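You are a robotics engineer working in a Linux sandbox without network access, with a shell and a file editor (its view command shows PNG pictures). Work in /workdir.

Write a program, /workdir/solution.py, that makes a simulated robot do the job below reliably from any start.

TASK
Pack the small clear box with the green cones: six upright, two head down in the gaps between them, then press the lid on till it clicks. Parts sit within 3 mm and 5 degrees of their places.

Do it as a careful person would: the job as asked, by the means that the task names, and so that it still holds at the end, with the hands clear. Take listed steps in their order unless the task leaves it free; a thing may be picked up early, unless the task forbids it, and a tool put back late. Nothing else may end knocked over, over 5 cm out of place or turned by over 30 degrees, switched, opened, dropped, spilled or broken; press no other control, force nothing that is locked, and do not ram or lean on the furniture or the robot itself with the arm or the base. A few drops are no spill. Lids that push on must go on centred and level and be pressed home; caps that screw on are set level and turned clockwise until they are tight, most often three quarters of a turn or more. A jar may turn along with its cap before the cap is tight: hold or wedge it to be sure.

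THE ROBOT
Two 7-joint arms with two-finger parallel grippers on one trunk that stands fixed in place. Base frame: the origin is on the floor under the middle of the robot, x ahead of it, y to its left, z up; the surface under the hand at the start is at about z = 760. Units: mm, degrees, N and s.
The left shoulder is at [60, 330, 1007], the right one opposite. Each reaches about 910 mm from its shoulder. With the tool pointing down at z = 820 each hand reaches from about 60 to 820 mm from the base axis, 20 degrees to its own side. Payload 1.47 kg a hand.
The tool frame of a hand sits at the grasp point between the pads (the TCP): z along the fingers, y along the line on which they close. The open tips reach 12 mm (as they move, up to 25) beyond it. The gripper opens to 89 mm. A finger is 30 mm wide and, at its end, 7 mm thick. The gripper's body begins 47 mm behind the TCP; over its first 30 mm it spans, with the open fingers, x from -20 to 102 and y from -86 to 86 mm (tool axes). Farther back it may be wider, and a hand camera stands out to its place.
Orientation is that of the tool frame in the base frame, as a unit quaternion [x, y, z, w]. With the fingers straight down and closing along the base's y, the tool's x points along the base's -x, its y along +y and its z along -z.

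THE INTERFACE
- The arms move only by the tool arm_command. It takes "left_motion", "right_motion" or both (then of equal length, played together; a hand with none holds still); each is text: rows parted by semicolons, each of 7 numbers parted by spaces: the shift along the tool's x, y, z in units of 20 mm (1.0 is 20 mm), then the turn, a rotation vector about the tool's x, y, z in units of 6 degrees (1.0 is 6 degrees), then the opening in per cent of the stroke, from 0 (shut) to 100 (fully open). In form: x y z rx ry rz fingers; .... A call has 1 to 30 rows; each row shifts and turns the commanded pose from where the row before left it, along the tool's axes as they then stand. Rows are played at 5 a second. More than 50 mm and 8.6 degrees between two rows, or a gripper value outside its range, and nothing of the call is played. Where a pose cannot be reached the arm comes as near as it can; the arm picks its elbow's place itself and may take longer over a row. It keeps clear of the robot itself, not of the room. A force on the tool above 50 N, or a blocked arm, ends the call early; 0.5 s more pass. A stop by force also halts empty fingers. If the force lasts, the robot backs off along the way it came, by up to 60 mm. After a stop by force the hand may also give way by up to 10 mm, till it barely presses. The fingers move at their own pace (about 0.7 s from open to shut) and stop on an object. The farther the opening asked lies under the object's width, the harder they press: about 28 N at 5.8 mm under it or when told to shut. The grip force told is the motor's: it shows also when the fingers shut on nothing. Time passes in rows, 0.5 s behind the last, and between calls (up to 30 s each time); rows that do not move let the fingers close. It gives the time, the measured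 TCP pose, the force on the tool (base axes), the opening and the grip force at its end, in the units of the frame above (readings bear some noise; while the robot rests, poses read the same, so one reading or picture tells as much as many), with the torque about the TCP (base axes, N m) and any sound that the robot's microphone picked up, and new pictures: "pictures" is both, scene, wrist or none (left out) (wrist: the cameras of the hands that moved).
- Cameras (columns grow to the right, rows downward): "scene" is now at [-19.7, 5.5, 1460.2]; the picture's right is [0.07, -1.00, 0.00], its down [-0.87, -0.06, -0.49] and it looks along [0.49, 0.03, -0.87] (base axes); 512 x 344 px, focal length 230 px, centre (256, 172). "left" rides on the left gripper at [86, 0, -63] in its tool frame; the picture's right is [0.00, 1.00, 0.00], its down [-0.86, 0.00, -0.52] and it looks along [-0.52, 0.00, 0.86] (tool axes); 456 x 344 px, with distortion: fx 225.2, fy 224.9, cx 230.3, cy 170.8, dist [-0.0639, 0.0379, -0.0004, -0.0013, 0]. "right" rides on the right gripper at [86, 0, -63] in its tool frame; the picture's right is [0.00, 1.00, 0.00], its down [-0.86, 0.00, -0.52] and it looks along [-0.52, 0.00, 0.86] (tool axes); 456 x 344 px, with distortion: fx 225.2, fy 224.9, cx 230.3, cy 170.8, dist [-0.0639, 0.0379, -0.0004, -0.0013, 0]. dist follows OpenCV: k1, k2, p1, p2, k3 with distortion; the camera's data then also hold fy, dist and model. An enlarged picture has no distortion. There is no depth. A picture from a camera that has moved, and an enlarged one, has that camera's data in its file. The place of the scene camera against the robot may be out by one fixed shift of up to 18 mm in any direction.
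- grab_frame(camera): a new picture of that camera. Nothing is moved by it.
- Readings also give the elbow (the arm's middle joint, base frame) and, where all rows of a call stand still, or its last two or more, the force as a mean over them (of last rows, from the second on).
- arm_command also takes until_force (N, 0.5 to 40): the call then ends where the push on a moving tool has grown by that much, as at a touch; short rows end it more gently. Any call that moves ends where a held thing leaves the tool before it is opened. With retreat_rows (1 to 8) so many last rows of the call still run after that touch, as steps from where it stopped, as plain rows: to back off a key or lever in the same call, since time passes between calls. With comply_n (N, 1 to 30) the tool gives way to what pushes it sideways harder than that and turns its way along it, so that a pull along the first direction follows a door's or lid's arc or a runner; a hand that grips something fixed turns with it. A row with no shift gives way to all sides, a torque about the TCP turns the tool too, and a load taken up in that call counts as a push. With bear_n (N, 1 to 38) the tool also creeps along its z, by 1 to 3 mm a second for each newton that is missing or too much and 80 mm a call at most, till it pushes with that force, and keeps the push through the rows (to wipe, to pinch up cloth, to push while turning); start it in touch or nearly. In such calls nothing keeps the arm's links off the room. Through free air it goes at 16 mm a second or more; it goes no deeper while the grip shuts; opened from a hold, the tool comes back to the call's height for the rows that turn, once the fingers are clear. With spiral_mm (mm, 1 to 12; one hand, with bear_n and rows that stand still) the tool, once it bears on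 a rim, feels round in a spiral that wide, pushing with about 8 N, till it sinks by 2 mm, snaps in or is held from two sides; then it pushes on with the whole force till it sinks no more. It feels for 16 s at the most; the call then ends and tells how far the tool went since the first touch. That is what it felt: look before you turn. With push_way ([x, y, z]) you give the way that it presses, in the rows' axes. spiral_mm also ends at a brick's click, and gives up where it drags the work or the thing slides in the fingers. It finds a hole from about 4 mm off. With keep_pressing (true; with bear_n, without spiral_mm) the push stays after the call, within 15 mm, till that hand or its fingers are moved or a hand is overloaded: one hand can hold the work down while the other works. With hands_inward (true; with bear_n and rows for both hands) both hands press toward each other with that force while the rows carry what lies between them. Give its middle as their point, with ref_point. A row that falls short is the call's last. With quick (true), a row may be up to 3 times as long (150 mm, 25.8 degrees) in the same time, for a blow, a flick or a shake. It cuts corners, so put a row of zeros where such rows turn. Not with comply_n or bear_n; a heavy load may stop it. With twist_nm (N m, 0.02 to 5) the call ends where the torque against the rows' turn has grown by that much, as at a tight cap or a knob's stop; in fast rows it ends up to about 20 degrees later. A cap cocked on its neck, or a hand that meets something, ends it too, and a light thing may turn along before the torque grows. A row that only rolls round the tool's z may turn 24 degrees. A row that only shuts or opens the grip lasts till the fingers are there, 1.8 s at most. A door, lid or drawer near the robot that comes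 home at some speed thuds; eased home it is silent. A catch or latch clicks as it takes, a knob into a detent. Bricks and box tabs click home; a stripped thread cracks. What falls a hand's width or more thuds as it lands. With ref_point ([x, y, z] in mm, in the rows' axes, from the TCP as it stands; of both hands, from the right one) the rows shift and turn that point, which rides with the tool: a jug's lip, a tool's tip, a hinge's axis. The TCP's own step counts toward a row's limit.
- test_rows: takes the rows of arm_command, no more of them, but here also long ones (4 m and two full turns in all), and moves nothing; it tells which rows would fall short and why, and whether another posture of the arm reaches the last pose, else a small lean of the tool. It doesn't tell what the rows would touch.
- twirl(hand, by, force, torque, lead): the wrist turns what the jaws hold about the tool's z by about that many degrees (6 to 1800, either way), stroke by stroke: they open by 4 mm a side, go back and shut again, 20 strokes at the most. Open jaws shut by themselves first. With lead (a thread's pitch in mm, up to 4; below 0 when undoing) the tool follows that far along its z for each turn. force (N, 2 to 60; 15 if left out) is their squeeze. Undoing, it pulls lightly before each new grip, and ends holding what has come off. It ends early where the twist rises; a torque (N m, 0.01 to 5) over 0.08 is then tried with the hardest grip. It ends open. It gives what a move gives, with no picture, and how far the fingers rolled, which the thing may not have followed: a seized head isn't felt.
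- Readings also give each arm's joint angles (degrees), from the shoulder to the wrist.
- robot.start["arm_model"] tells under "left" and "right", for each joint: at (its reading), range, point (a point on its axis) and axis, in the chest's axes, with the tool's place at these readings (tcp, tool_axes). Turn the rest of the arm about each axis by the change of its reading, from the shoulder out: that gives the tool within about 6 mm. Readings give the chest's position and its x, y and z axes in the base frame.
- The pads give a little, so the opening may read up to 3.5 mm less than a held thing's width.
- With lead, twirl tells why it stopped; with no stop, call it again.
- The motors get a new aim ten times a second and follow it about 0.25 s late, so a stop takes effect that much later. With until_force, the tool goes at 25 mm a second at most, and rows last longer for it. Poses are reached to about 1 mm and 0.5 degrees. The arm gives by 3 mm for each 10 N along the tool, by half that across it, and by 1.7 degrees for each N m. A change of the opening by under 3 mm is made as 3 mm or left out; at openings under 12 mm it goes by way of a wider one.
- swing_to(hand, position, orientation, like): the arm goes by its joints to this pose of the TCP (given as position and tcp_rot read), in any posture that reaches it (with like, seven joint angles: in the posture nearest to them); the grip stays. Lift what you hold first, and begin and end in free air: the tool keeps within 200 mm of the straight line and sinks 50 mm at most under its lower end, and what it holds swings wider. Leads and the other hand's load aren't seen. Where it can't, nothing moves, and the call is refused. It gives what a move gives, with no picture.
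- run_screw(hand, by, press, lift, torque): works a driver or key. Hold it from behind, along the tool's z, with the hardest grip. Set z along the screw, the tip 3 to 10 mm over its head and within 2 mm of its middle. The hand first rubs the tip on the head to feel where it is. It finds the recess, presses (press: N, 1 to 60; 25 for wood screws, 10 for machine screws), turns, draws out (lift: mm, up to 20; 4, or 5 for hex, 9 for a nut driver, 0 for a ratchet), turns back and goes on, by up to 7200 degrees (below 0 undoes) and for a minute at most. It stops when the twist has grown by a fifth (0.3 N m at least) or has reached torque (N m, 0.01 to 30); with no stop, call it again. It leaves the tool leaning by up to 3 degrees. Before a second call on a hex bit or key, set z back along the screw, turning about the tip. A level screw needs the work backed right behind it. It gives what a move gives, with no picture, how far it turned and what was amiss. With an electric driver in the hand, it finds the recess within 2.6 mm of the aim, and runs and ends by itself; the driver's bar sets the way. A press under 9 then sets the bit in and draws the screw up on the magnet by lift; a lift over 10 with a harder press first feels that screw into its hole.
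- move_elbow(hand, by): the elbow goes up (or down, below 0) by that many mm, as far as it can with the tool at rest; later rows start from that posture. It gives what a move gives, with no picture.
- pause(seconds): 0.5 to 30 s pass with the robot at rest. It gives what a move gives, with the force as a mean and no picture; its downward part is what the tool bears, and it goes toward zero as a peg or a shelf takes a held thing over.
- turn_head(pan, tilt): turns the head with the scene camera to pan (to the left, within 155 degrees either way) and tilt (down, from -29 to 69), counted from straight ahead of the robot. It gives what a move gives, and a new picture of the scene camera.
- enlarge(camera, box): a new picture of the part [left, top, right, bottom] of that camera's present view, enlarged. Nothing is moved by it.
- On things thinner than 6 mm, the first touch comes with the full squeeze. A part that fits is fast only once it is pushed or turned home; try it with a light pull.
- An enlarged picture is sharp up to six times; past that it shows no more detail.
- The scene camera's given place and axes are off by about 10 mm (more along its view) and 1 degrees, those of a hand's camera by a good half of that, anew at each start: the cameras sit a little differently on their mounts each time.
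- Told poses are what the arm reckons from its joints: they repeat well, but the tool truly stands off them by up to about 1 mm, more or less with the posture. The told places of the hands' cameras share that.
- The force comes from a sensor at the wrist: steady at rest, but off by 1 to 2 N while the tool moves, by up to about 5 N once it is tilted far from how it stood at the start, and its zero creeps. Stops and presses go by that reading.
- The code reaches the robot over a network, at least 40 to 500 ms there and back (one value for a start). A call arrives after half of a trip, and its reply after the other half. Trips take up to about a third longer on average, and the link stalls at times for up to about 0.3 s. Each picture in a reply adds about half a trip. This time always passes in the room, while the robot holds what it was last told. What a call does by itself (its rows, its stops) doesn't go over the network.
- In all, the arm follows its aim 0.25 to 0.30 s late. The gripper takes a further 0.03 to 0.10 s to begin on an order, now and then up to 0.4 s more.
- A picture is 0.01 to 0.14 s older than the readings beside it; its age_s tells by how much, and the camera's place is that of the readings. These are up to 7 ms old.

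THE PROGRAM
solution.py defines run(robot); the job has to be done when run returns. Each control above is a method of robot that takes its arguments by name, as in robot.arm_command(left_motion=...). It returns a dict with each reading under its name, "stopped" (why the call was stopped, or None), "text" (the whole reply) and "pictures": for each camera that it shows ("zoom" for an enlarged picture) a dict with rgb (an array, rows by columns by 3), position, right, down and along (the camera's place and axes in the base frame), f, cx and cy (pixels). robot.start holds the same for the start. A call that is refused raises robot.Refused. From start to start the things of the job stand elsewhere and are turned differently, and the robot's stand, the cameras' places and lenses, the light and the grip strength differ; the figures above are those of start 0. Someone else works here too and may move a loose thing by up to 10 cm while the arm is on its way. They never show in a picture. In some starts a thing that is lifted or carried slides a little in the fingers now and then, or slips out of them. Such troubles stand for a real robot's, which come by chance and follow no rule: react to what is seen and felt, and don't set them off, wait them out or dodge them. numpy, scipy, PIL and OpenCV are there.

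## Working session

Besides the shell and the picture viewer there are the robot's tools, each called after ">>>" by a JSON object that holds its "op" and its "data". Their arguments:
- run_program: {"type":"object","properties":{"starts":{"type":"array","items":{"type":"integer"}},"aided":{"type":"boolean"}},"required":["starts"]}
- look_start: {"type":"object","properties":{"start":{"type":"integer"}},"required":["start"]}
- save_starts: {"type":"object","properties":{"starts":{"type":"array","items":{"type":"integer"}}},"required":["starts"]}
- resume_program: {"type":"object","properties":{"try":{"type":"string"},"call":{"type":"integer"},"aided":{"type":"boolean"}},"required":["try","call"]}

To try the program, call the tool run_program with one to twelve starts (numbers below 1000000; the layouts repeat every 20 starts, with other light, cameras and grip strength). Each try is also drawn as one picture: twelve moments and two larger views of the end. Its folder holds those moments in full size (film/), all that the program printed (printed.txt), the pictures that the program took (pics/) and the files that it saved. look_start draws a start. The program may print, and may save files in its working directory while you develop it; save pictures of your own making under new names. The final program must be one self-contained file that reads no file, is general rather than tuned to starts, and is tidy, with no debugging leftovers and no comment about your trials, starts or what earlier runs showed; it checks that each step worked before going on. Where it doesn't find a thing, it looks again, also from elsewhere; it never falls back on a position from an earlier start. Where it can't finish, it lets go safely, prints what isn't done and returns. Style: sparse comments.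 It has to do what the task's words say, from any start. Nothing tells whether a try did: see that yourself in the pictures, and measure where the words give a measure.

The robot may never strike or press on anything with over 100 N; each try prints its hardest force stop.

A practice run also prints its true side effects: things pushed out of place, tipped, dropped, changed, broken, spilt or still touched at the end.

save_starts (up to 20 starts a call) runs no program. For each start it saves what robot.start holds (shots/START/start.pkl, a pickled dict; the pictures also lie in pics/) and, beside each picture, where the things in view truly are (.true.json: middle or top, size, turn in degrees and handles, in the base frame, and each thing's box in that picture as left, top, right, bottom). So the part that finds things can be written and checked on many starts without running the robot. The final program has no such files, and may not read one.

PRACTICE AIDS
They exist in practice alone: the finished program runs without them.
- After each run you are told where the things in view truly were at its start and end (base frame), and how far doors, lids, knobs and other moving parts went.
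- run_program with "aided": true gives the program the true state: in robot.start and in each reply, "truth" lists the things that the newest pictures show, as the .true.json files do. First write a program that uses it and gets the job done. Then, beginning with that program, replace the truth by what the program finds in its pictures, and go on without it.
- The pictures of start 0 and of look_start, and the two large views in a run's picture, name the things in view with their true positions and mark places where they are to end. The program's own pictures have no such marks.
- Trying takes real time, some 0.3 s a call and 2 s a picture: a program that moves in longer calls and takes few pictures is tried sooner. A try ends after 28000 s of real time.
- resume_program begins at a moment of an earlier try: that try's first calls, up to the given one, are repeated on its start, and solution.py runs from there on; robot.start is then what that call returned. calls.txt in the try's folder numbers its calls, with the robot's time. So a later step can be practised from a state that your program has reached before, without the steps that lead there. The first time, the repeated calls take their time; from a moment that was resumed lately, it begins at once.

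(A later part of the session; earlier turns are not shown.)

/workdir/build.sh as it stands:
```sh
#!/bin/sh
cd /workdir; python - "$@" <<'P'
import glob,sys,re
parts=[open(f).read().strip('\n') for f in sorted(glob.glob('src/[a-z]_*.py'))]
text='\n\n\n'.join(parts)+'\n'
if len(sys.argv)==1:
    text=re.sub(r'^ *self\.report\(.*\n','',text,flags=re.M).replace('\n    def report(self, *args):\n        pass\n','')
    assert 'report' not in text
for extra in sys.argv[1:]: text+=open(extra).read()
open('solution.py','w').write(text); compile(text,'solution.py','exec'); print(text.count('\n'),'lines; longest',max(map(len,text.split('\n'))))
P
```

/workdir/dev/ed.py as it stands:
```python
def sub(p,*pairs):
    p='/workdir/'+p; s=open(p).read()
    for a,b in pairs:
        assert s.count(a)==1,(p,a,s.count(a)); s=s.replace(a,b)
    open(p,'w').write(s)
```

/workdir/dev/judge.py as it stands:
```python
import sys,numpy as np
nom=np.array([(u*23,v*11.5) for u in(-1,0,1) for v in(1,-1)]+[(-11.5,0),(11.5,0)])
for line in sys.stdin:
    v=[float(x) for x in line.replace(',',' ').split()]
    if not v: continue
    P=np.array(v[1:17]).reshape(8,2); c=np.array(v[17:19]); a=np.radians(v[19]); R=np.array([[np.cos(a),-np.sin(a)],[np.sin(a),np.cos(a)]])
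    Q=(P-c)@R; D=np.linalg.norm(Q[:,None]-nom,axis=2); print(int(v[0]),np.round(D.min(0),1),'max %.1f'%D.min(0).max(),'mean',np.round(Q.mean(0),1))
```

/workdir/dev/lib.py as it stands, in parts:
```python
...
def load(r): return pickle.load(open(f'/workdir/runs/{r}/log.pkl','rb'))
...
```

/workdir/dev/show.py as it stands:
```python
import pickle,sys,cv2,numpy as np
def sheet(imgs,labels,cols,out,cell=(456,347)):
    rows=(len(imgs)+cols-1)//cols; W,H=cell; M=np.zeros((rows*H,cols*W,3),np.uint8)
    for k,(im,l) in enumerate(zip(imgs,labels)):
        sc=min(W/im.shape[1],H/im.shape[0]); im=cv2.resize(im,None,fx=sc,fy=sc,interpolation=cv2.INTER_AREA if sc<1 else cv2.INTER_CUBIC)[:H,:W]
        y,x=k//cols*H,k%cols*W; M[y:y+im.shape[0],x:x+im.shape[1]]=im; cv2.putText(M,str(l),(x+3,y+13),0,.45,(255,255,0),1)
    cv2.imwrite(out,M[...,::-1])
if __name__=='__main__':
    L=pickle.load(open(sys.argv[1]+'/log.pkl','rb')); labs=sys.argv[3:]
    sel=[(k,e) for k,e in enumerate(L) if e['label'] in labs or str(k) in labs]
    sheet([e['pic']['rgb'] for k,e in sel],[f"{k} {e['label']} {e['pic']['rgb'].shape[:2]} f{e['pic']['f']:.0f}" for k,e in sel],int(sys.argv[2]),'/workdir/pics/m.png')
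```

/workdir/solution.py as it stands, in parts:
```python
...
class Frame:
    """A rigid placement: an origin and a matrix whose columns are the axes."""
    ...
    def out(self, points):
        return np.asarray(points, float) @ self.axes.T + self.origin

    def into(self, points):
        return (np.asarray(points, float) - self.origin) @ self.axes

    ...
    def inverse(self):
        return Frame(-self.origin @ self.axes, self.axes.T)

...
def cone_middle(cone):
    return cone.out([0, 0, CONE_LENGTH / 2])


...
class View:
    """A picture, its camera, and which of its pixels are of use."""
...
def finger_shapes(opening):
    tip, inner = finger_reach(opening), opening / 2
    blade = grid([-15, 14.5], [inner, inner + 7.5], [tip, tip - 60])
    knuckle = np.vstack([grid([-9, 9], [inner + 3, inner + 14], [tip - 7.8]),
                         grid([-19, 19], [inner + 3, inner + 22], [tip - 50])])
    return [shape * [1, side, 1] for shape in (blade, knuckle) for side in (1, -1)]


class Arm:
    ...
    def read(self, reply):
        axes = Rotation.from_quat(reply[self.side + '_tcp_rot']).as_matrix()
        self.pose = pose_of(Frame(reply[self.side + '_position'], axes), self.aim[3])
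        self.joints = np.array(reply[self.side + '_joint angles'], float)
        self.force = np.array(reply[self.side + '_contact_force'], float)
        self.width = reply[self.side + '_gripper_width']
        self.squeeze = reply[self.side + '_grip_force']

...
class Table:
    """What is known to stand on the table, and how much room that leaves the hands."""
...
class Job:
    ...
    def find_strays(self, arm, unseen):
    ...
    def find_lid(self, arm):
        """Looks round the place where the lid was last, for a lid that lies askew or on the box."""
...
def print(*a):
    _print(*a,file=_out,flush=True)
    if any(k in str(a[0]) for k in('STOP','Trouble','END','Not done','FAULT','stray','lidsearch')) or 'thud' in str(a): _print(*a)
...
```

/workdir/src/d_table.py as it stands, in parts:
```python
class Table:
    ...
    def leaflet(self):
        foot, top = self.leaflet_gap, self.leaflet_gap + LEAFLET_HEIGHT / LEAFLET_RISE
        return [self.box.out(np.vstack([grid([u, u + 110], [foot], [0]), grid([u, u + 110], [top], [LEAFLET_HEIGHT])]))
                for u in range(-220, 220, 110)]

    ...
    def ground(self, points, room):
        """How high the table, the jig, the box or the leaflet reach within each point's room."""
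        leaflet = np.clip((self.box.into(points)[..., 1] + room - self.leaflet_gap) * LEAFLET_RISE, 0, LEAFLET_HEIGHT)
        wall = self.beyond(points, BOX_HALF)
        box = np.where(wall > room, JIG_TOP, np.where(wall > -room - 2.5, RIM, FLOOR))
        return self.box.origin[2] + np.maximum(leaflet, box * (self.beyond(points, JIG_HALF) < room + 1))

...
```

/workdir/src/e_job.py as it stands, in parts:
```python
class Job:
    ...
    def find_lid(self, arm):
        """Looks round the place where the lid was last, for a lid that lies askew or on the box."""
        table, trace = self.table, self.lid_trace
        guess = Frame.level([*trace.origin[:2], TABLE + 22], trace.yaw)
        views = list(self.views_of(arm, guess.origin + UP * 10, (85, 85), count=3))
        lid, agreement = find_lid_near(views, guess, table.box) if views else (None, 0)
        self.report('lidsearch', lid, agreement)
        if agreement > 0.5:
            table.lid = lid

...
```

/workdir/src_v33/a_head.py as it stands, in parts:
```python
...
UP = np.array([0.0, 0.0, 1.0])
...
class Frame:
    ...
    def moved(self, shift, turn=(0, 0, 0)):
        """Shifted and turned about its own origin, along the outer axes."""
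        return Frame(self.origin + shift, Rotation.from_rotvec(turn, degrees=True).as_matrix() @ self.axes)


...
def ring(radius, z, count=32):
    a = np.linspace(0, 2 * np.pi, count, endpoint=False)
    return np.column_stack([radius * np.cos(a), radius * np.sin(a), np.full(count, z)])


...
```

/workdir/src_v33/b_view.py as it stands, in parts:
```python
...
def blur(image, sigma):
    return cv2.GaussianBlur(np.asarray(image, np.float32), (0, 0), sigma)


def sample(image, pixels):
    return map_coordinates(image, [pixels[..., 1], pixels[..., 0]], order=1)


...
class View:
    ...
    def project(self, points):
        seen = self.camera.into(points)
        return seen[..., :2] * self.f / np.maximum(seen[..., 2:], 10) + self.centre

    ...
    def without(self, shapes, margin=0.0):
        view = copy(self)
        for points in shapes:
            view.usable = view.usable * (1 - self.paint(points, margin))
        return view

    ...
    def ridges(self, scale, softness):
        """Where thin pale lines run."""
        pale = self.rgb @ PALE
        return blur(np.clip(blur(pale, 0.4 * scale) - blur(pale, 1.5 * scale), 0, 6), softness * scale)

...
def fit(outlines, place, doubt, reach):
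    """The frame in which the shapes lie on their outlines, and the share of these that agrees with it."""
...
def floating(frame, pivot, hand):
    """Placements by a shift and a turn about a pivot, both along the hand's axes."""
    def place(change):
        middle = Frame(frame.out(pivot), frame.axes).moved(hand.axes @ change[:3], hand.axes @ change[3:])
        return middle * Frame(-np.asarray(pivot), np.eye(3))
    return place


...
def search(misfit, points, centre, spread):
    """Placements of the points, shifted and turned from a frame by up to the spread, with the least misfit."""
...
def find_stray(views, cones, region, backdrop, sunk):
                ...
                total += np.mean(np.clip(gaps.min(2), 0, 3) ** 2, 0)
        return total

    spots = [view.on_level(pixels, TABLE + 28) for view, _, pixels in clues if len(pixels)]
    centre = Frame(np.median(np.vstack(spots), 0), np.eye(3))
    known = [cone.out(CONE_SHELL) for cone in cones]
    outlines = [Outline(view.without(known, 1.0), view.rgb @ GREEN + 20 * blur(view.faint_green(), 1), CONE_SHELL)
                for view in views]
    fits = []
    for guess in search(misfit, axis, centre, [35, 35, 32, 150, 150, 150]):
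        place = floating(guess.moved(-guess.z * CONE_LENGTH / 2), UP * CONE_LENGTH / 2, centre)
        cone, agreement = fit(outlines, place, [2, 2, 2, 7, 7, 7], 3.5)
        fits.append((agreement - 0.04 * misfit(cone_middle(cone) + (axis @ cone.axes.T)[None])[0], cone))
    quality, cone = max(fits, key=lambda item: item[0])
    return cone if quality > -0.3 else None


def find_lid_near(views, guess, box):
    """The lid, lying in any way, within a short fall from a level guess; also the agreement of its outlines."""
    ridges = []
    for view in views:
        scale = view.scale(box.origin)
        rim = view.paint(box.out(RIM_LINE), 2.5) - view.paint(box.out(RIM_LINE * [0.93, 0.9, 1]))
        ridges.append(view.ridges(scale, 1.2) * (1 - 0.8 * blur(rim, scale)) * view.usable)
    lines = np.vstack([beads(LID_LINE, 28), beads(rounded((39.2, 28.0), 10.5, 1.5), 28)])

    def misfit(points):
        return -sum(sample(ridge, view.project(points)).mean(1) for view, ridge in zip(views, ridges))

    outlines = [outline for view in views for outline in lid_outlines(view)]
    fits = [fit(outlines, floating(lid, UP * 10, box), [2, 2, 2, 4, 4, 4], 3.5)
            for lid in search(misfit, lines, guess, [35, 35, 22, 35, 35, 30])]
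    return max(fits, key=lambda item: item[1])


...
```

```bash
cd /workdir && python - <<'P'
import sys; sys.path.insert(0,'dev')
from ed import sub
sub('src/b_view.py',
("def find_lid_near(views, guess, box):","def find_lid_near(views, guess, box, backdrop, ground):"),
("""        ridges.append(view.ridges(scale, 1.2) * (1 - 0.8 * blur(rim, scale)) * view.usable)
""","""        trust = (0.4 * view.usable + 0.6 * view.without(backdrop, 3.0).usable) * (1 - 0.8 * blur(rim, scale))
        ridges.append(view.ridges(scale, 1.2) * trust)
"""),
("""        return -sum(sample(ridge, view.project(points)).mean(1) for view, ridge in zip(views, ridges))
""","""        clearance = np.min(points[..., 2] - ground(points, 0.0), 1)
        support = sum(sample(ridge, view.project(points)).mean(1) for view, ridge in zip(views, ridges))
        return 0.1 * np.maximum(np.abs(clearance - 2) - 6, 0) - support
"""),
("""    fits = [fit(outlines, floating(lid, UP * 10, box), [2, 2, 2, 4, 4, 4], 3.5)
            for lid in search(misfit, lines, guess, [35, 35, 22, 35, 35, 30])]
    return max(fits, key=lambda item: item[1])
""","""    fits = []
    for shift in [np.zeros(3), *ring(50, 0, 4) @ box.axes.T]:
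        fits += [fit(outlines, floating(lid, UP * 10, box), [2, 2, 2, 4, 4, 4], 3.5)
                 for lid in search(misfit, lines, guess.moved(shift), [35, 35, 22, 45, 45, 35])]
        if any(agreement > 0.75 for _, agreement in fits):
            break
    return max(fits, key=lambda item: item[1])
"""))
sub('src/e_job.py',
("(85, 85), count=3))","(100, 100), count=3))"),
("""        lid, agreement = find_lid_near(views, guess, table.box) if views else (None, 0)
""","""        lid, agreement = find_lid_near(views, guess, table.box, table.leaflet(), table.ground) if views else (None, 0)
"""))
P
cat > dev/f_l.py <<'P'


SEED=0; BUDGET=dict(up=0,down=0,lid=1); CHANCE=dict(up=.4,down=.6,lid=1); BACK=dict(up=[0,12,30,60],down=[0,12,30],lid=[60,80,110])

P
./build.sh dev/f_l.py dev/faults.py dev/spy.py; sed -n '/FAULT lid/,$p' runs/041_start103/report.txt | cut -c1-180
```

```text
1981 lines; longest 303
FAULT lid back 12 at [14.8  1.  54.9] packed 8
Trouble: the held thing left the fingers
[227 353s p63] lidsearch [ 7.6  6.7 46.2] tilt 25 az -26 0.84 truth-est [-0.1  0.  -0.2] tilt 24 yaw -81.0
[235 366s p64] load w51.5/21N moved [-1.5  0.9 -0.3] lean 0.0 ag 0.91 truth-est [-0.4  0.5 -0.3] tilt 25 est 25
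[237 368s p65] load w51.5/22N moved [ 0.5 -0.1 -0.3] lean -0.5 ag 0.98 truth-est [-0.6  0.1  0.1] tilt 1 est 1
[240 372s p65] put None [ 0.2  0.1  1.5 -0.1 -0.   0.1] fall 0.0 pose left [ 96.1 -11.6]
[245 378s p66] lid [ 0.7 -0.  33.6] tilt 2.3 yaw -0.3 ag 0.98
[245 378s p66] inspect -0.7,-1.7 0.8,0.2 0.0,-0.1 0.6,-0.7 0.6,0.0 1.1,-1.0 -1.0,0.9 0.5,-1.3 loose 0 drift [-0.8  0. ]
   [255 392s] HEARD snap
[255 392s p66] press [ 0.8 -1.3 -1.8] [-1.   0.8 16.8]
[259 396s p67] lid [ 0.  -0.7 32.7] tilt 1.9 yaw 0.2 ag 0.97
[259 396s p67] inspect -0.6,-1.7 0.8,0.4 -0.0,0.0 0.7,-0.6 0.7,0.2 1.1,-0.9 -0.9,1.0 0.6,-1.3 loose 0 drift [-0.8  0. ]
The box is packed and its lid has clicked shut.
END off [0.2 0.6 0.6 0.9 3.  0.8 0.9 1.7] tilt [0, 0, 0, 0, 0, 0, 180, 180] lid [(803, 0)] mine [1.8 0.9 0.  0.9 0.7 1.4 1.3 1.4]
errors [-5.4  1.5 18.1 -0.2 -0.1  0.4] [array([-0.2,  4.2, 22. ,  0. , -0.4,  0.2]), array([0., 0., 0., 0., 0., 0.])] gap 65.0 real 651s
```

```bash
cd /workdir && ./build.sh && cp solution.py dev/solution_v34.py && grep inspect runs/041_start103/report.txt | cut -c1-120; cd dev; python - <<'P'
from lib import *
L=load('041_start103')
for k,e in enumerate(L):
    if e['label'] in('inspect','check_seat','put_lid','find_lid') and e['truth']:
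        box=Frame(*e['box']); c=[box.into(t['centre']) for t in e['truth'] if 'green' in t['name']]
        c=min(c,key=lambda p:np.linalg.norm(p[:2]-[23,11.5])); print(k,e['label'],c[:2]-[23,11.5],box.origin[:2],round(box.yaw,1))
P
```

```text
1877 lines; longest 119
[55 91s p19] inspect -0.8,-1.6 - - - - - - - loose 7 drift [-0.4  0. ]
[74 119s p23] inspect -0.6,-1.2 0.5,0.2 - - - - - - loose 6 drift [-0.9  0.1]
[93 146s p27] inspect -0.6,-1.2 0.6,0.2 -0.3,-0.1 - - - - - loose 5 drift [-1.1 -0.1]
[112 174s p31] inspect -0.6,-1.2 0.5,0.3 -0.3,-0.1 -0.1,-0.7 - - - - loose 4 drift [-0.8 -0.2]
[131 202s p35] inspect -0.7,-1.3 0.7,0.2 -0.4,0.0 -0.1,-0.7 1.2,0.1 - - - loose 3 drift [-0.9  0.2]
[150 233s p39] inspect -0.6,-1.2 0.5,0.3 -0.3,0.2 0.0,-0.7 0.2,0.2 -1.0,0.7 - - loose 2 drift [-1.1  0.2]
[176 275s p48] inspect -0.7,-1.4 0.4,0.2 -1.4,1.0 -0.1,-0.8 0.3,0.1 0.9,-0.8 -1.6,1.2 - loose 1 drift [-0.8  0. ]
[195 307s p52] inspect -0.7,-1.3 0.5,0.2 -1.2,1.1 0.0,-0.8 0.2,0.0 0.8,-0.7 -1.6,1.2 0.2,-0.4 loose 0 drift [-0.8  0. ]
[245 378s p66] inspect -0.7,-1.7 0.8,0.2 0.0,-0.1 0.6,-0.7 0.6,0.0 1.1,-1.0 -1.0,0.9 0.5,-1.3 loose 0 drift [-0.8  0. ]
[259 396s p67] inspect -0.6,-1.7 0.8,0.4 -0.0,0.0 0.7,-0.6 0.7,0.2 1.1,-0.9 -0.9,1.0 0.6,-1.3 loose 0 drift [-0.8  0. ]
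19 inspect [-1.14 -1.13] [410.06  38.05] -85.8
23 inspect [-1.39 -1.61] [410.62  37.87] -86.0
27 inspect [-1.08 -1.31] [410.33  38.17] -86.1
31 inspect [-1.55 -1.5 ] [410.53  37.7 ] -86.0
35 inspect [-1.43 -1.43] [410.44  37.81] -86.0
39 inspect [-1.06 -1.52] [410.52  38.2 ] -86.0
48 inspect [-1.23 -0.95] [410.01  38.01] -86.1
52 inspect [-1.07 -0.98] [410.01  38.16] -86.1
61 find_lid [-2.15 -0.77] [409.87  38.07] -86.1
62 find_lid [-2.15 -0.77] [409.87  38.07] -86.1
63 find_lid [-2.15 -0.77] [409.87  38.07] -86.1
65 put_lid [-2.22 -1.76] [409.87  38.07] -86.1
66 check_seat [-1.16 -1.52] [409.45  39.06] -85.8
67 check_seat [-2.42 -2.28] [409.4  38.9] -86.1
```

```bash
cd /workdir && diff dev/solution_v33.py solution.py | grep '^>' | cut -c1-125; grep -n "report\|pickle\|open(\|truth" solution.py; grep -c "#" solution.py
```

```text
> def find_lid_near(views, guess, box, backdrop, ground):
>         trust = (0.4 * view.usable + 0.6 * view.without(backdrop, 3.0).usable) * (1 - 0.8 * blur(rim, scale))
>         ridges.append(view.ridges(scale, 1.2) * trust)
>         clearance = np.min(points[..., 2] - ground(points, 0.0), 1)
>         support = sum(sample(ridge, view.project(points)).mean(1) for view, ridge in zip(views, ridges))
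>         return 0.1 * np.maximum(np.abs(clearance - 2) - 6, 0) - support
>     fits = []
>     for shift in [np.zeros(3), *ring(50, 0, 4) @ box.axes.T]:
>         fits += [fit(outlines, floating(lid, UP * 10, box), [2, 2, 2, 4, 4, 4], 3.5)
>                  for lid in search(misfit, lines, guess.moved(shift), [35, 35, 22, 45, 45, 35])]
>         if any(agreement > 0.75 for _, agreement in fits):
>             break
>     def stray_in(self, views):
>         return find_stray(views, self.cones(), self.jig(22.0), self.leaflet(), self.sunk)
> 
>                 on_lid = pose_at(UP * height, [x, 0, finger_reach(width - 4)], yaw - lid.yaw, tilt)
>                 pick = pose_of(lid * Frame.of_hand(on_lid), yaw)
>         expected = len(SLOTS + GAPS) if thoroughly else len(table.cones())
>         former, table.packed = table.packed, {}
>             if len(table.cones()) < expected or len(unexplained(view, table.cones(), table.jig())):
>                 self.find_strays(arm, {place: cone for place, cone in former.items() if place not in table.packed})
>     def green_in(self, views, cone):
>         """Whether no view speaks against a cone that stands out of the box there."""
>         skin = cone.out(CONE_SKIN)
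>         head = skin[skin[:, 2] > self.table.box.origin[2] + RIM]
>         return not any(view.shows(head).all() and view.share(view.faint_green(), head) < 0.6 for view in views)
> 
>     def find_cover(self, views, unseen):
>         """Looks for a cone that lies on top of packed ones and hides them."""
>         table, before = self.table, copy(self.table)
>         before.packed = {**table.packed, **unseen}
>         cover = before.stray_in(views)
>         if cover is None or cone_middle(cover)[2] < table.box.origin[2] + RIM:
>             return
>         beside = views[0].without([cover.out(CONE_SHELL)], 2.0)
>         hidden = {place: cone for place, cone in unseen.items() if not beside.shows(cone.out(upper_end(cone))).all()}
>         if hidden:
>             table.packed.update(hidden)
>             table.loose.append(cover)
> 
>     def find_strays(self, arm, unseen):
>         if not views:
>             raise Trouble('no view of the jig is in reach')
>         table.packed, unseen = ({place: cone for place, cone in cones.items() if self.green_in(views, cone)}
>                                 for cones in (table.packed, unseen))
>         if unseen:
>             self.find_cover(views, unseen)
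>             cone = find_misplaced(views[0], table.cones(), table.box) or table.stray_in(views)
>         views = list(self.views_of(arm, guess.origin + UP * 10, (100, 100), count=3))
>         lid, agreement = find_lid_near(views, guess, table.box, table.leaflet(), table.ground) if views else (None, 0)
>         table.loose.append(cone)
17
```

>>> {"op": "run_program", "data": {"starts": [301,322,343,364,386,408,429,451,472,495]}}

```text
start 301: the program ran to its end; ended at 333 s after 224 calls; force stops 0; side effects: none; picture: runs/042_start301/film.png
truly, at the start (base frame, mm): green incense cone middle [426.0, 41.0, 780.0], turned 175.0 degrees; green incense cone middle [391.0, 71.0, 780.0], turned 163.0 degrees; green incense cone middle [443.0, -25.0, 780.0], turned -171.0 degrees; green incense cone middle [393.0, -15.0, 780.0], turned -113.0 degrees; green incense cone middle [501.0, 138.0, 780.0], turned -86.0 degrees; green incense cone middle [473.0, 17.0, 780.0], turned -45.0 degrees; green incense cone middle [602.0, -100.0, 767.0], turned 154.0 degrees; green incense cone middle [639.0, -61.0, 767.0], turned 134.0 degrees; raised clear lid middle [706.0, 1.0, 770.0], turned -28.0 degrees; packing leaflet middle [668.0, 211.0, 893.0], turned -36.0 degrees; small clear box middle [574.0, 65.0, 783.0], turned -34.0 degrees
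truly, at the end (base frame, mm): green incense cone middle [562.0, 87.0, 790.0], turned 175.0 degrees; green incense cone middle [548.0, 68.0, 790.0], turned 164.0 degrees; green incense cone middle [586.0, 44.0, 790.0], turned 144.0 degrees; green incense cone middle [567.0, 56.0, 790.0], turned -113.0 degrees; green incense cone middle [599.0, 63.0, 790.0], turned -56.0 degrees; green incense cone middle [580.0, 75.0, 790.0], turned -30.0 degrees; green incense cone middle [583.0, 58.0, 790.0], turned -66.0 degrees; green incense cone middle [563.0, 72.0, 790.0], turned 12.0 degrees; raised clear lid middle [574.0, 66.0, 803.0], turned -34.0 degrees
The box is packed and its lid has clicked shut.

start 322: the program ran to its end; ended at 369 s after 252 calls; force stops 0; side effects: none; picture: runs/042_start322/film.png
truly, at the start (base frame, mm): green incense cone middle [265.0, 161.0, 780.0], turned 70.0 degrees; green incense cone middle [255.0, 204.0, 780.0], turned 150.0 degrees; green incense cone middle [310.0, 108.0, 780.0], turned 180.0 degrees; green incense cone middle [291.0, 242.0, 780.0], turned -164.0 degrees; green incense cone middle [337.0, 200.0, 780.0], turned -111.0 degrees; green incense cone middle [409.0, 207.0, 780.0], turned -66.0 degrees; green incense cone middle [316.0, -45.0, 767.0], turned 107.0 degrees; green incense cone middle [370.0, -47.0, 767.0], turned 87.0 degrees; raised clear lid middle [457.0, -95.0, 770.0], turned -67.0 degrees; packing leaflet middle [581.0, 112.0, 893.0], turned -81.0 degrees; small clear box middle [419.0, 87.0, 783.0], turned -81.0 degrees; short incense cone middle [756.0, -265.0, 817.0], turned 114.0 degrees; short incense cone middle [797.0, -243.0, 824.0], turned 70.0 degrees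; short incense cone middle [778.0, -287.0, 819.0], turned 96.0 degrees; short incense cone middle [794.0, -258.0, 811.0], turned 119.0 degrees
truly, at the end (base frame, mm): green incense cone middle [426.0, 111.0, 790.0], turned 70.0 degrees; green incense cone middle [408.0, 84.0, 790.0], turned 151.0 degrees; green incense cone middle [433.0, 65.0, 790.0], turned 179.0 degrees; green incense cone middle [405.0, 108.0, 790.0], turned -167.0 degrees; green incense cone middle [430.0, 89.0, 790.0], turned -110.0 degrees; green incense cone middle [412.0, 62.0, 790.0], turned 32.0 degrees; green incense cone middle [420.0, 77.0, 790.0], turned 55.0 degrees; green incense cone middle [418.0, 99.0, 790.0], turned 55.0 degrees; raised clear lid middle [419.0, 87.0, 803.0], turned -81.0 degrees; small clear box middle [419.0, 87.0, 783.0], turned -81.0 degrees; packing leaflet middle [581.0, 112.0, 893.0], turned -81.0 degrees
Trouble: a cone was not seen where it was expected
The box is packed and its lid has clicked shut.

start 343: the program ran to its end; ended at 450 s after 293 calls; force stops 0; side effects: none; picture: runs/042_start343/film.png
truly, at the start (base frame, mm): green incense cone middle [244.0, 132.0, 780.0], turned 123.0 degrees; green incense cone middle [251.0, 207.0, 780.0], turned 133.0 degrees; green incense cone middle [304.0, 76.0, 780.0], turned 137.0 degrees; green incense cone middle [300.0, 140.0, 780.0], turned -142.0 degrees; green incense cone middle [430.0, 144.0, 780.0], turned -102.0 degrees; green incense cone middle [369.0, 206.0, 780.0], turned -99.0 degrees; green incense cone middle [297.0, -86.0, 767.0], turned 103.0 degrees; green incense cone middle [351.0, -91.0, 767.0], turned 83.0 degrees; raised clear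 lid middle [429.0, -130.0, 770.0], turned -59.0 degrees; packing leaflet middle [573.0, 51.0, 893.0], turned -85.0 degrees; small clear box middle [410.0, 38.0, 783.0], turned -85.0 degrees; short incense cone middle [720.0, -337.0, 817.0], turned 110.0 degrees; short incense cone middle [701.0, -383.0, 832.0], turned 102.0 degrees; short incense cone middle [713.0, -379.0, 821.0], turned 174.0 degrees; short incense cone middle [740.0, -360.0, 819.0], turned 91.0 degrees; short incense cone middle [740.0, -384.0, 815.0], turned -117.0 degrees
truly, at the end (base frame, mm): green incense cone middle [398.0, 39.0, 790.0], turned 138.0 degrees; green incense cone middle [397.0, 61.0, 790.0], turned 102.0 degrees; green incense cone middle [422.0, 40.0, 790.0], turned 134.0 degrees; green incense cone middle [418.0, 63.0, 790.0], turned -142.0 degrees; green incense cone middle [423.0, 18.0, 790.0], turned -116.0 degrees; green incense cone middle [400.0, 16.0, 790.0], turned -114.0 degrees; green incense cone middle [411.0, 27.0, 790.0], turned 49.0 degrees; green incense cone middle [407.0, 51.0, 790.0], turned 48.0 degrees; raised clear lid middle [410.0, 39.0, 803.0], turned -85.0 degrees
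Trouble: the held thing left the fingers
The box is packed and its lid has clicked shut.

start 364: the program ran to its end; ended at 321 s after 225 calls; force stops 0; side effects: none; picture: runs/042_start364/film.png
truly, at the start (base frame, mm): green incense cone middle [379.0, 37.0, 780.0], turned 86.0 degrees; green incense cone middle [411.0, 97.0, 780.0], turned 126.0 degrees; green incense cone middle [472.0, 20.0, 780.0], turned 157.0 degrees; green incense cone middle [460.0, 117.0, 780.0], turned -165.0 degrees; green incense cone middle [562.0, 135.0, 780.0], turned -137.0 degrees; green incense cone middle [463.0, 201.0, 780.0], turned -95.0 degrees; green incense cone middle [446.0, -94.0, 767.0], turned 108.0 degrees; green incense cone middle [500.0, -94.0, 767.0], turned 88.0 degrees; raised clear lid middle [570.0, -105.0, 770.0], turned -79.0 degrees; small clear box middle [547.0, 40.0, 783.0], turned -80.0 degrees; packing leaflet middle [708.0, 68.0, 893.0], turned -80.0 degrees
truly, at the end (base frame, mm): green incense cone middle [532.0, 61.0, 790.0], turned 86.0 degrees; green incense cone middle [540.0, 17.0, 790.0], turned 126.0 degrees; green incense cone middle [561.0, 20.0, 790.0], turned 158.0 degrees; green incense cone middle [554.0, 64.0, 790.0], turned -166.0 degrees; green incense cone middle [558.0, 42.0, 790.0], turned -107.0 degrees; green incense cone middle [535.0, 39.0, 790.0], turned -109.0 degrees; green incense cone middle [548.0, 29.0, 790.0], turned 54.0 degrees; green incense cone middle [544.0, 52.0, 790.0], turned 55.0 degrees; raised clear lid middle [546.0, 41.0, 803.0], turned -80.0 degrees
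The box is packed and its lid has clicked shut.

start 386: the program ran to its end; ended at 343 s after 244 calls; force stops 0; side effects: none; picture: runs/042_start386/film.png
truly, at the start (base frame, mm): green incense cone middle [562.0, 42.0, 780.0], turned 110.0 degrees; green incense cone middle [582.0, 172.0, 780.0], turned 100.0 degrees; green incense cone middle [586.0, 86.0, 780.0], turned 151.0 degrees; green incense cone middle [537.0, 134.0, 780.0], turned -167.0 degrees; green incense cone middle [689.0, 115.0, 780.0], turned -116.0 degrees; green incense cone middle [669.0, 184.0, 780.0], turned -85.0 degrees; green incense cone middle [526.0, -76.0, 767.0], turned 87.0 degrees; green incense cone middle [576.0, -96.0, 767.0], turned 67.0 degrees; raised clear lid middle [659.0, -133.0, 770.0], turned -94.0 degrees; small clear box middle [667.0, 14.0, 783.0], turned -101.0 degrees
truly, at the end (base frame, mm): green incense cone middle [682.0, 34.0, 790.0], turned 110.0 degrees; green incense cone middle [661.0, 38.0, 790.0], turned 101.0 degrees; green incense cone middle [679.0, 11.0, 790.0], turned 151.0 degrees; green incense cone middle [653.0, -6.0, 790.0], turned -93.0 degrees; green incense cone middle [674.0, -10.0, 790.0], turned -132.0 degrees; green incense cone middle [657.0, 16.0, 790.0], turned -86.0 degrees; green incense cone middle [664.0, 3.0, 790.0], turned 34.0 degrees; green incense cone middle [670.0, 25.0, 790.0], turned 35.0 degrees; raised clear lid middle [668.0, 14.0, 803.0], turned -101.0 degrees
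Trouble: a cone was not seen where it was expected
The box is packed and its lid has clicked shut.

start 408: the program ran to its end; ended at 346 s after 246 calls; force stops 0; side effects: none; picture: runs/042_start408/film.png
truly, at the start (base frame, mm): green incense cone middle [534.0, -14.0, 780.0], turned 134.0 degrees; green incense cone middle [540.0, 105.0, 780.0], turned 163.0 degrees; green incense cone middle [567.0, 57.0, 780.0], turned 175.0 degrees; green incense cone middle [537.0, 159.0, 780.0], turned -159.0 degrees; green incense cone middle [585.0, 108.0, 780.0], turned -96.0 degrees; green incense cone middle [637.0, 128.0, 780.0], turned -70.0 degrees; green incense cone middle [584.0, -127.0, 767.0], turned 113.0 degrees; green incense cone middle [637.0, -122.0, 767.0], turned 93.0 degrees; raised clear lid middle [715.0, -96.0, 770.0], turned -63.0 degrees; small clear box middle [672.0, 15.0, 783.0], turned -75.0 degrees
truly, at the end (base frame, mm): green incense cone middle [677.0, 39.0, 790.0], turned 149.0 degrees; green incense cone middle [666.0, -9.0, 790.0], turned 163.0 degrees; green incense cone middle [688.0, -3.0, 790.0], turned 175.0 degrees; green incense cone middle [661.0, 13.0, 790.0], turned -144.0 degrees; green incense cone middle [683.0, 19.0, 790.0], turned -142.0 degrees; green incense cone middle [655.0, 35.0, 790.0], turned -137.0 degrees; green incense cone middle [675.0, 6.0, 790.0], turned 44.0 degrees; green incense cone middle [669.0, 27.0, 790.0], turned 59.0 degrees; raised clear lid middle [672.0, 16.0, 803.0], turned -75.0 degrees
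Trouble: a cone was not seen where it was expected
The box is packed and its lid has clicked shut.

start 429: the program ran to its end; ended at 323 s after 226 calls; force stops 0; side effects: none; picture: runs/042_start429/film.png
truly, at the start (base frame, mm): green incense cone middle [251.0, 121.0, 780.0], turned 91.0 degrees; green incense cone middle [313.0, 104.0, 780.0], turned 137.0 degrees; green incense cone middle [309.0, 150.0, 780.0], turned -155.0 degrees; green incense cone middle [333.0, 208.0, 780.0], turned -140.0 degrees; green incense cone middle [320.0, 49.0, 780.0], turned -126.0 degrees; green incense cone middle [390.0, 222.0, 780.0], turned -90.0 degrees; green incense cone middle [324.0, -59.0, 767.0], turned 110.0 degrees; green incense cone middle [378.0, -57.0, 767.0], turned 90.0 degrees; raised clear lid middle [468.0, -37.0, 770.0], turned -80.0 degrees; small clear box middle [419.0, 79.0, 783.0], turned -78.0 degrees; packing leaflet middle [602.0, 120.0, 893.0], turned -77.0 degrees; short incense cone middle [775.0, -254.0, 817.0], turned 117.0 degrees; short incense cone middle [773.0, -297.0, 821.0], turned -179.0 degrees; short incense cone middle [815.0, -230.0, 824.0], turned 73.0 degrees; short incense cone middle [798.0, -274.0, 819.0], turned 99.0 degrees; short incense cone middle [813.0, -244.0, 811.0], turned 122.0 degrees
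truly, at the end (base frame, mm): green incense cone middle [408.0, 77.0, 790.0], turned 91.0 degrees; green incense cone middle [429.0, 81.0, 790.0], turned 137.0 degrees; green incense cone middle [425.0, 104.0, 790.0], turned -140.0 degrees; green incense cone middle [403.0, 99.0, 790.0], turned -140.0 degrees; green incense cone middle [434.0, 59.0, 790.0], turned -126.0 degrees; green incense cone middle [412.0, 55.0, 790.0], turned -105.0 degrees; green incense cone middle [420.0, 68.0, 790.0], turned 147.0 degrees; green incense cone middle [417.0, 89.0, 790.0], turned 58.0 degrees; raised clear lid middle [419.0, 79.0, 803.0], turned -78.0 degrees; small clear box middle [419.0, 79.0, 783.0], turned -78.0 degrees; packing leaflet middle [602.0, 120.0, 893.0], turned -77.0 degrees
The box is packed and its lid has clicked shut.

start 451: the program ran to its end; ended at 428 s after 271 calls; force stops 0; side effects: none; picture: runs/042_start451/film.png
truly, at the start (base frame, mm): green incense cone middle [589.0, 10.0, 780.0], turned 93.0 degrees; green incense cone middle [546.0, 81.0, 780.0], turned 146.0 degrees; green incense cone middle [573.0, 131.0, 780.0], turned -152.0 degrees; green incense cone middle [498.0, 126.0, 780.0], turned -162.0 degrees; green incense cone middle [625.0, 129.0, 780.0], turned -88.0 degrees; green incense cone middle [604.0, 215.0, 780.0], turned -60.0 degrees; green incense cone middle [635.0, -103.0, 767.0], turned 130.0 degrees; green incense cone middle [685.0, -83.0, 767.0], turned 110.0 degrees; raised clear lid middle [768.0, -93.0, 770.0], turned -58.0 degrees; small clear box middle [678.0, 59.0, 783.0], turned -58.0 degrees
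truly, at the end (base frame, mm): green incense cone middle [688.0, 64.0, 790.0], turned 153.0 degrees; green incense cone middle [674.0, 83.0, 790.0], turned -152.0 degrees; green incense cone middle [679.0, 34.0, 790.0], turned -136.0 degrees; green incense cone middle [668.0, 53.0, 790.0], turned -161.0 degrees; green incense cone middle [698.0, 46.0, 790.0], turned -88.0 degrees; green incense cone middle [655.0, 73.0, 790.0], turned -15.0 degrees; green incense cone middle [684.0, 48.0, 790.0], turned 126.0 degrees; green incense cone middle [670.0, 68.0, 790.0], turned -12.0 degrees; raised clear lid middle [677.0, 59.0, 803.0], turned -58.0 degrees
Trouble: a cone was not seen where it was expected
Trouble: the held thing left the fingers
The box is packed and its lid has clicked shut.

start 472: the program ran to its end; ended at 437 s after 248 calls; force stops 0; side effects: none; picture: runs/042_start472/film.png
truly, at the start (base frame, mm): green incense cone middle [550.0, -32.0, 780.0], turned 124.0 degrees; green incense cone middle [538.0, 56.0, 780.0], turned 116.0 degrees; green incense cone middle [592.0, 35.0, 780.0], turned 169.0 degrees; green incense cone middle [603.0, 129.0, 780.0], turned -111.0 degrees; green incense cone middle [665.0, 110.0, 780.0], turned -117.0 degrees; green incense cone middle [678.0, 191.0, 780.0], turned -47.0 degrees; green incense cone middle [606.0, -118.0, 767.0], turned 113.0 degrees; green incense cone middle [660.0, -114.0, 767.0], turned 93.0 degrees; raised clear lid middle [744.0, -77.0, 770.0], turned -62.0 degrees; small clear box middle [696.0, 24.0, 783.0], turned -75.0 degrees
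truly, at the end (base frame, mm): green incense cone middle [689.0, -1.0, 790.0], turned 124.0 degrees; green incense cone middle [679.0, 43.0, 790.0], turned 132.0 degrees; green incense cone middle [699.0, 50.0, 790.0], turned 170.0 degrees; green incense cone middle [706.0, 27.0, 790.0], turned -50.0 degrees; green incense cone middle [712.0, 6.0, 790.0], turned -132.0 degrees; green incense cone middle [684.0, 21.0, 790.0], turned -47.0 degrees; green incense cone middle [699.0, 14.0, 790.0], turned 44.0 degrees; green incense cone middle [693.0, 36.0, 790.0], turned 44.0 degrees; raised clear lid middle [695.0, 24.0, 803.0], turned -75.0 degrees
Trouble: a cone was not seen where it was expected
The box is packed and its lid has clicked shut.

start 495: the program ran to its end; ended at 375 s after 227 calls; force stops 0; side effects: none; picture: runs/042_start495/film.png
truly, at the start (base frame, mm): green incense cone middle [539.0, -62.0, 780.0], turned 146.0 degrees; green incense cone middle [462.0, 24.0, 780.0], turned 176.0 degrees; green incense cone middle [493.0, 71.0, 780.0], turned -140.0 degrees; green incense cone middle [498.0, -15.0, 780.0], turned -95.0 degrees; green incense cone middle [566.0, 155.0, 780.0], turned -47.0 degrees; green incense cone middle [535.0, 122.0, 780.0], turned 3.0 degrees; green incense cone middle [665.0, -89.0, 767.0], turned 154.0 degrees; green incense cone middle [702.0, -50.0, 767.0], turned 134.0 degrees; raised clear lid middle [778.0, -23.0, 770.0], turned -39.0 degrees; packing leaflet middle [727.0, 213.0, 893.0], turned -34.0 degrees; small clear box middle [637.0, 76.0, 783.0], turned -34.0 degrees
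truly, at the end (base frame, mm): green incense cone middle [612.0, 80.0, 790.0], turned 146.0 degrees; green incense cone middle [630.0, 68.0, 790.0], turned 177.0 degrees; green incense cone middle [624.0, 99.0, 790.0], turned -140.0 degrees; green incense cone middle [649.0, 55.0, 790.0], turned -95.0 degrees; green incense cone middle [662.0, 74.0, 790.0], turned -17.0 degrees; green incense cone middle [643.0, 87.0, 790.0], turned 92.0 degrees; green incense cone middle [646.0, 71.0, 790.0], turned 53.0 degrees; green incense cone middle [626.0, 84.0, 790.0], turned 11.0 degrees; raised clear lid middle [636.0, 77.0, 803.0], turned -34.0 degrees
The box is packed and its lid has clicked shut.
```

```bash
cd /workdir && python dev/judge.py <<'E'
301 562 87 548 68 586 44 567 56 599 63 580 75 583 58 563 72 574 66 -34
322 426 111 408 84 433 65 405 108 430 89 412 62 420 77 418 99 419 87 -81
343 398 39 397 61 422 40 418 63 423 18 400 16 411 27 407 51 410 39 -85
364 532 61 540 17 561 20 554 64 558 42 535 39 548 29 544 52 546 41 -80
386 682 34 661 38 679 11 653 -6 674 -10 657 16 664 3 670 25 668 14 -101
408 677 39 666 -9 688 -3 661 13 683 19 655 35 675 6 669 27 672 16 -75
429 408 77 429 81 425 104 403 99 434 59 412 55 420 68 417 89 419 79 -78
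451 688 64 674 83 679 34 668 53 698 46 655 73 684 48 670 68 677 59 -58
472 689 -1 679 43 699 50 706 27 712 6 684 21 699 14 693 36 695 24 -75
495 612 80 630 68 624 99 649 55 662 74 643 87 646 71 626 84 636 77 -34
E
for s in 343 451; do echo == $s; head -3 runs/042_start$s/calls.txt | cut -c1-150; grep -n "swing_to\|left the tool" runs/042_start$s/calls.txt | cut -c1-120; done; ls runs/042_start343/pics | head -5; cmp solution.py runs/042_start495/solution.py && echo same
python - <<'P'
import glob,cv2,sys
sys.path.insert(0,'/workdir/dev')
from show import sheet
S=[301,322,343,364,386,408,429,451,472,495]
ims=[cv2.imread(sorted(glob.glob(f'/workdir/runs/042_start{s}/pics/*.png'))[-1])[...,::-1] for s in S]
sheet(ims,S,4,'/workdir/dev/o.png',cell=(360,272))
P
```

```text
301 [1.5 1.4 0.7 0.7 0.6 0.7 1.5 1.7] max 1.7 mean [-0.1 -0.8]
322 [0.9 1.  0.4 1.3 1.4 0.9 1.  1.6] max 1.6 mean [ 0.1 -0. ]
343 [1.5 0.5 0.5 1.1 1.  1.1 2.1 0.5] max 2.1 mean [-0.4 -0.5]
364 [1.8 1.5 1.2 0.3 0.5 1.5 0.3 0.7] max 1.8 mean [0.6 0.4]
386 [1.7 0.8 0.9 0.3 1.2 0.8 0.3 1.8] max 1.8 mean [ 0.2 -0.5]
408 [2.2 0.2 0.1 0.1 1.1 0.9 0.1 1.1] max 2.2 mean [ 0.1 -0.3]
429 [0.5 0.1 1.3 0.5 1.  1.  1.3 1.4] max 1.4 mean [-0.1 -0.5]
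451 [1.7 0.6 1.7 0.8 1.  0.7 1.2 1.5] max 1.7 mean [ 0.3 -0.2]
472 [1.4 1.1 0.1 0.1 1.2 0.9 1.3 1.5] max 1.5 mean [-0.5  0.3]
495 [0.7 1.5 0.7 0.7 0.6 0.5 0.7 0.6] max 1.5 mean [0.3 0.5]
== 343
1 1.5 s arm_command
2 3.5 s swing_to
3 6.4 s arm_command
2:2 3.5 s swing_to
4:4 8.5 s swing_to
28:28 50.5 s swing_to
126:126 190.1 s swing_to
293:293 450.0 s swing_to
== 451
1 1.7 s arm_command
2 3.6 s swing_to
3 6.4 s arm_command
2:2 3.6 s swing_to
4:4 9.0 s swing_to
30:30 57.0 s swing_to
83:83 134.1 s swing_to
203:203 324.8 s swing_to
271:271 428.3 s swing_to
000_left.json
000_left.png
000_right.json
000_right.png
000_scene.json
same
```

View /workdir/dev/o.png

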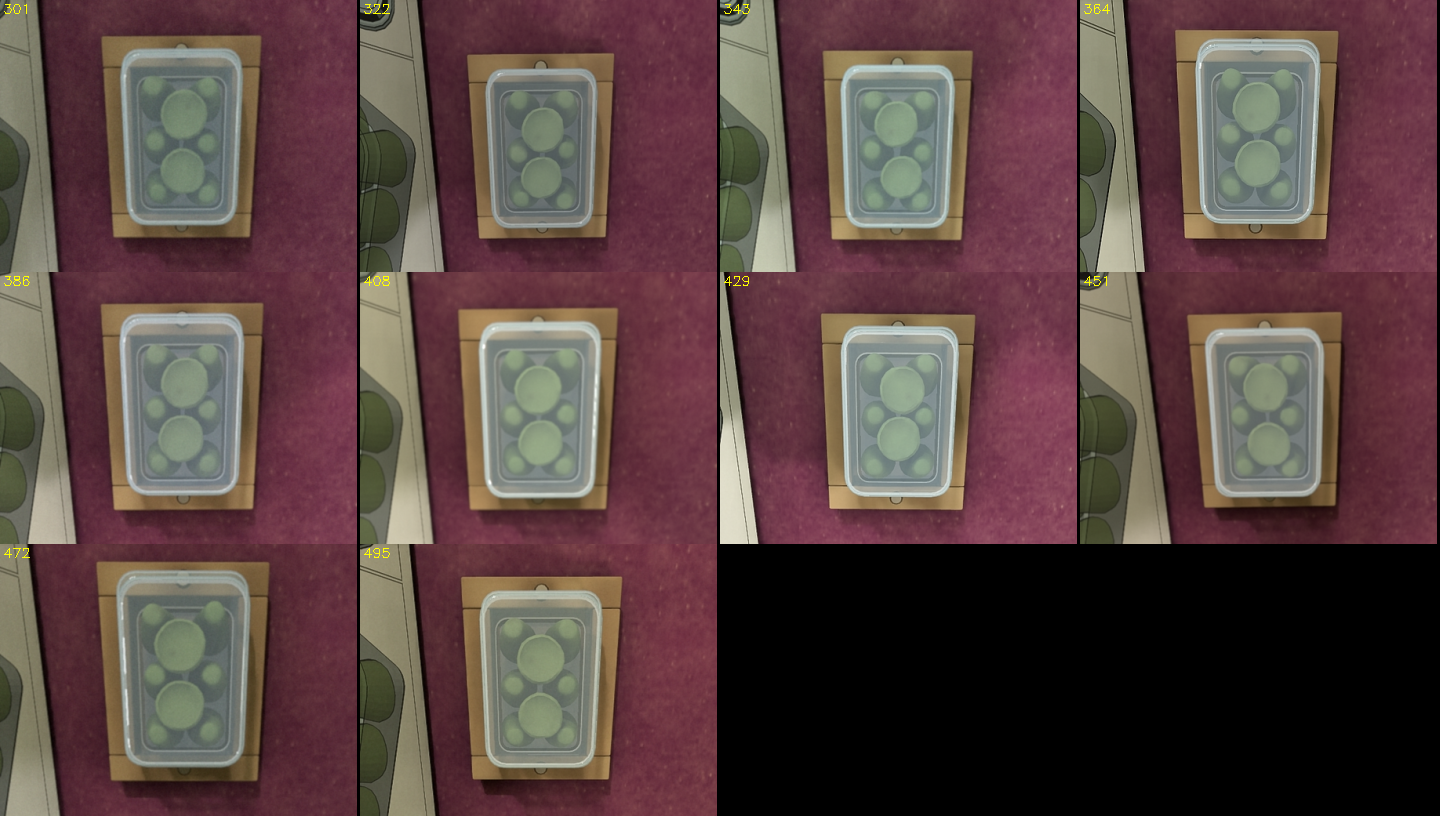

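```bash
cd /workdir && cat > dev/t84.py <<'P'
import sys,pickle,glob; sys.path.insert(0,'/workdir'); sys.path.insert(0,'/workdir/dev')
from solution import *
from show import sheet
np.set_printoptions(precision=1,suppress=True)
def tab(e):
    T=Table(); T.box=Frame(*e['box']); T.leaflet_gap=e['gap']; T.packed={k:Frame(*v) for k,v in e['packed'].items()}; return T
def vw(e):
    v=View(e['pic'],e['err']); v.hand=v.told*Frame(*e['mount']).inverse()
    return v.without([v.hand.out(s) for s in finger_shapes(e['width'])])
L=pickle.load(open('runs/036_start108/log.pkl','rb'))
j=Job.__new__(Job); j.table=tab(L[53]); j.views_of=lambda *a,**k:[vw(L[i]) for i in range(53,57)]
j.find_strays(None,{p:c for p,c in tab(L[52]).packed.items() if p not in j.table.packed})
print('cover case: packed',len(j.table.packed),'loose',[j.table.box.into(cone_middle(c)) for c in j.table.loose])
L=pickle.load(open('runs/041_start167/log.pkl','rb'))
for k in (58,117):
    j.table=tab(L[k]); j.lid_trace=Frame(*L[k]['trace']); j.views_of=lambda *a,**kw:[vw(L[i]) for i in range(k-2,k+1)]
    j.find_lid(None); print('lid error',j.table.lid.out(UP*10.5)-[t for t in L[k]['truth'] if 'lid' in t['name']][0]['centre'])
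ims,labs=[],[]
for s,call in ((343,126),(451,203)):
    calls=open(f'runs/042_start{s}/calls.txt').read().split('\n')[:call]
    n=sum('enlarge' in c for c in calls); P=sorted(glob.glob(f'runs/042_start{s}/pics/*zoom*.png'))
    for f in P[n-3:n]: ims.append(cv2.imread(f)[...,::-1]); labs.append(f'{s} '+f.split('/')[-1])
sheet(ims,labs,3,'dev/o.png',cell=(360,272))
P
python dev/t84.py; cmp solution.py dev/solution_v34.py && echo final-unchanged
```

```text
cover case: packed 7 loose [array([-4.1, -3.9, 57.4])]
lid error [-1.   0.4 -1.3]
lid error [-0.6  0.1 -1.1]
final-unchanged
```

View /workdir/dev/o.png

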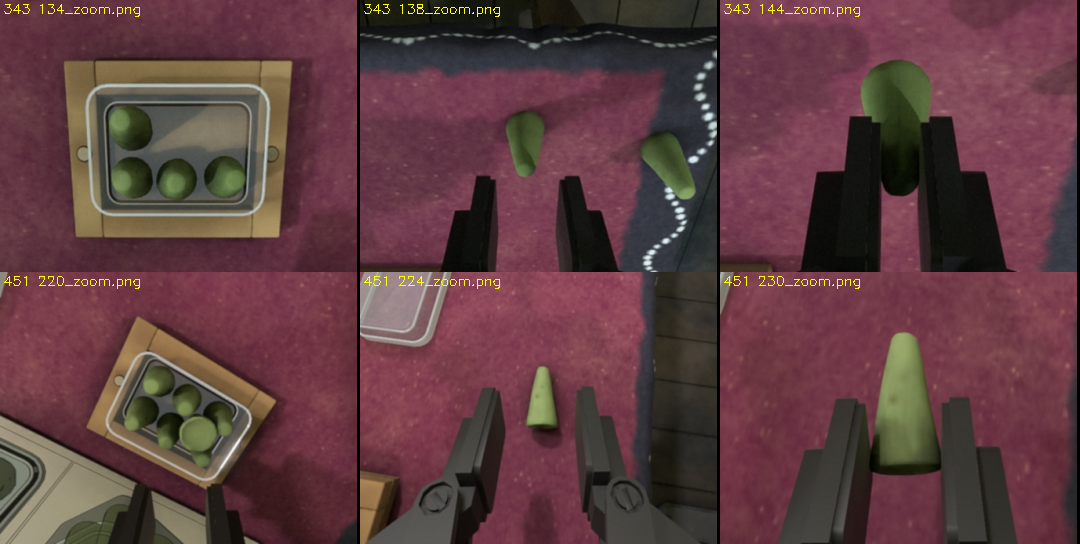

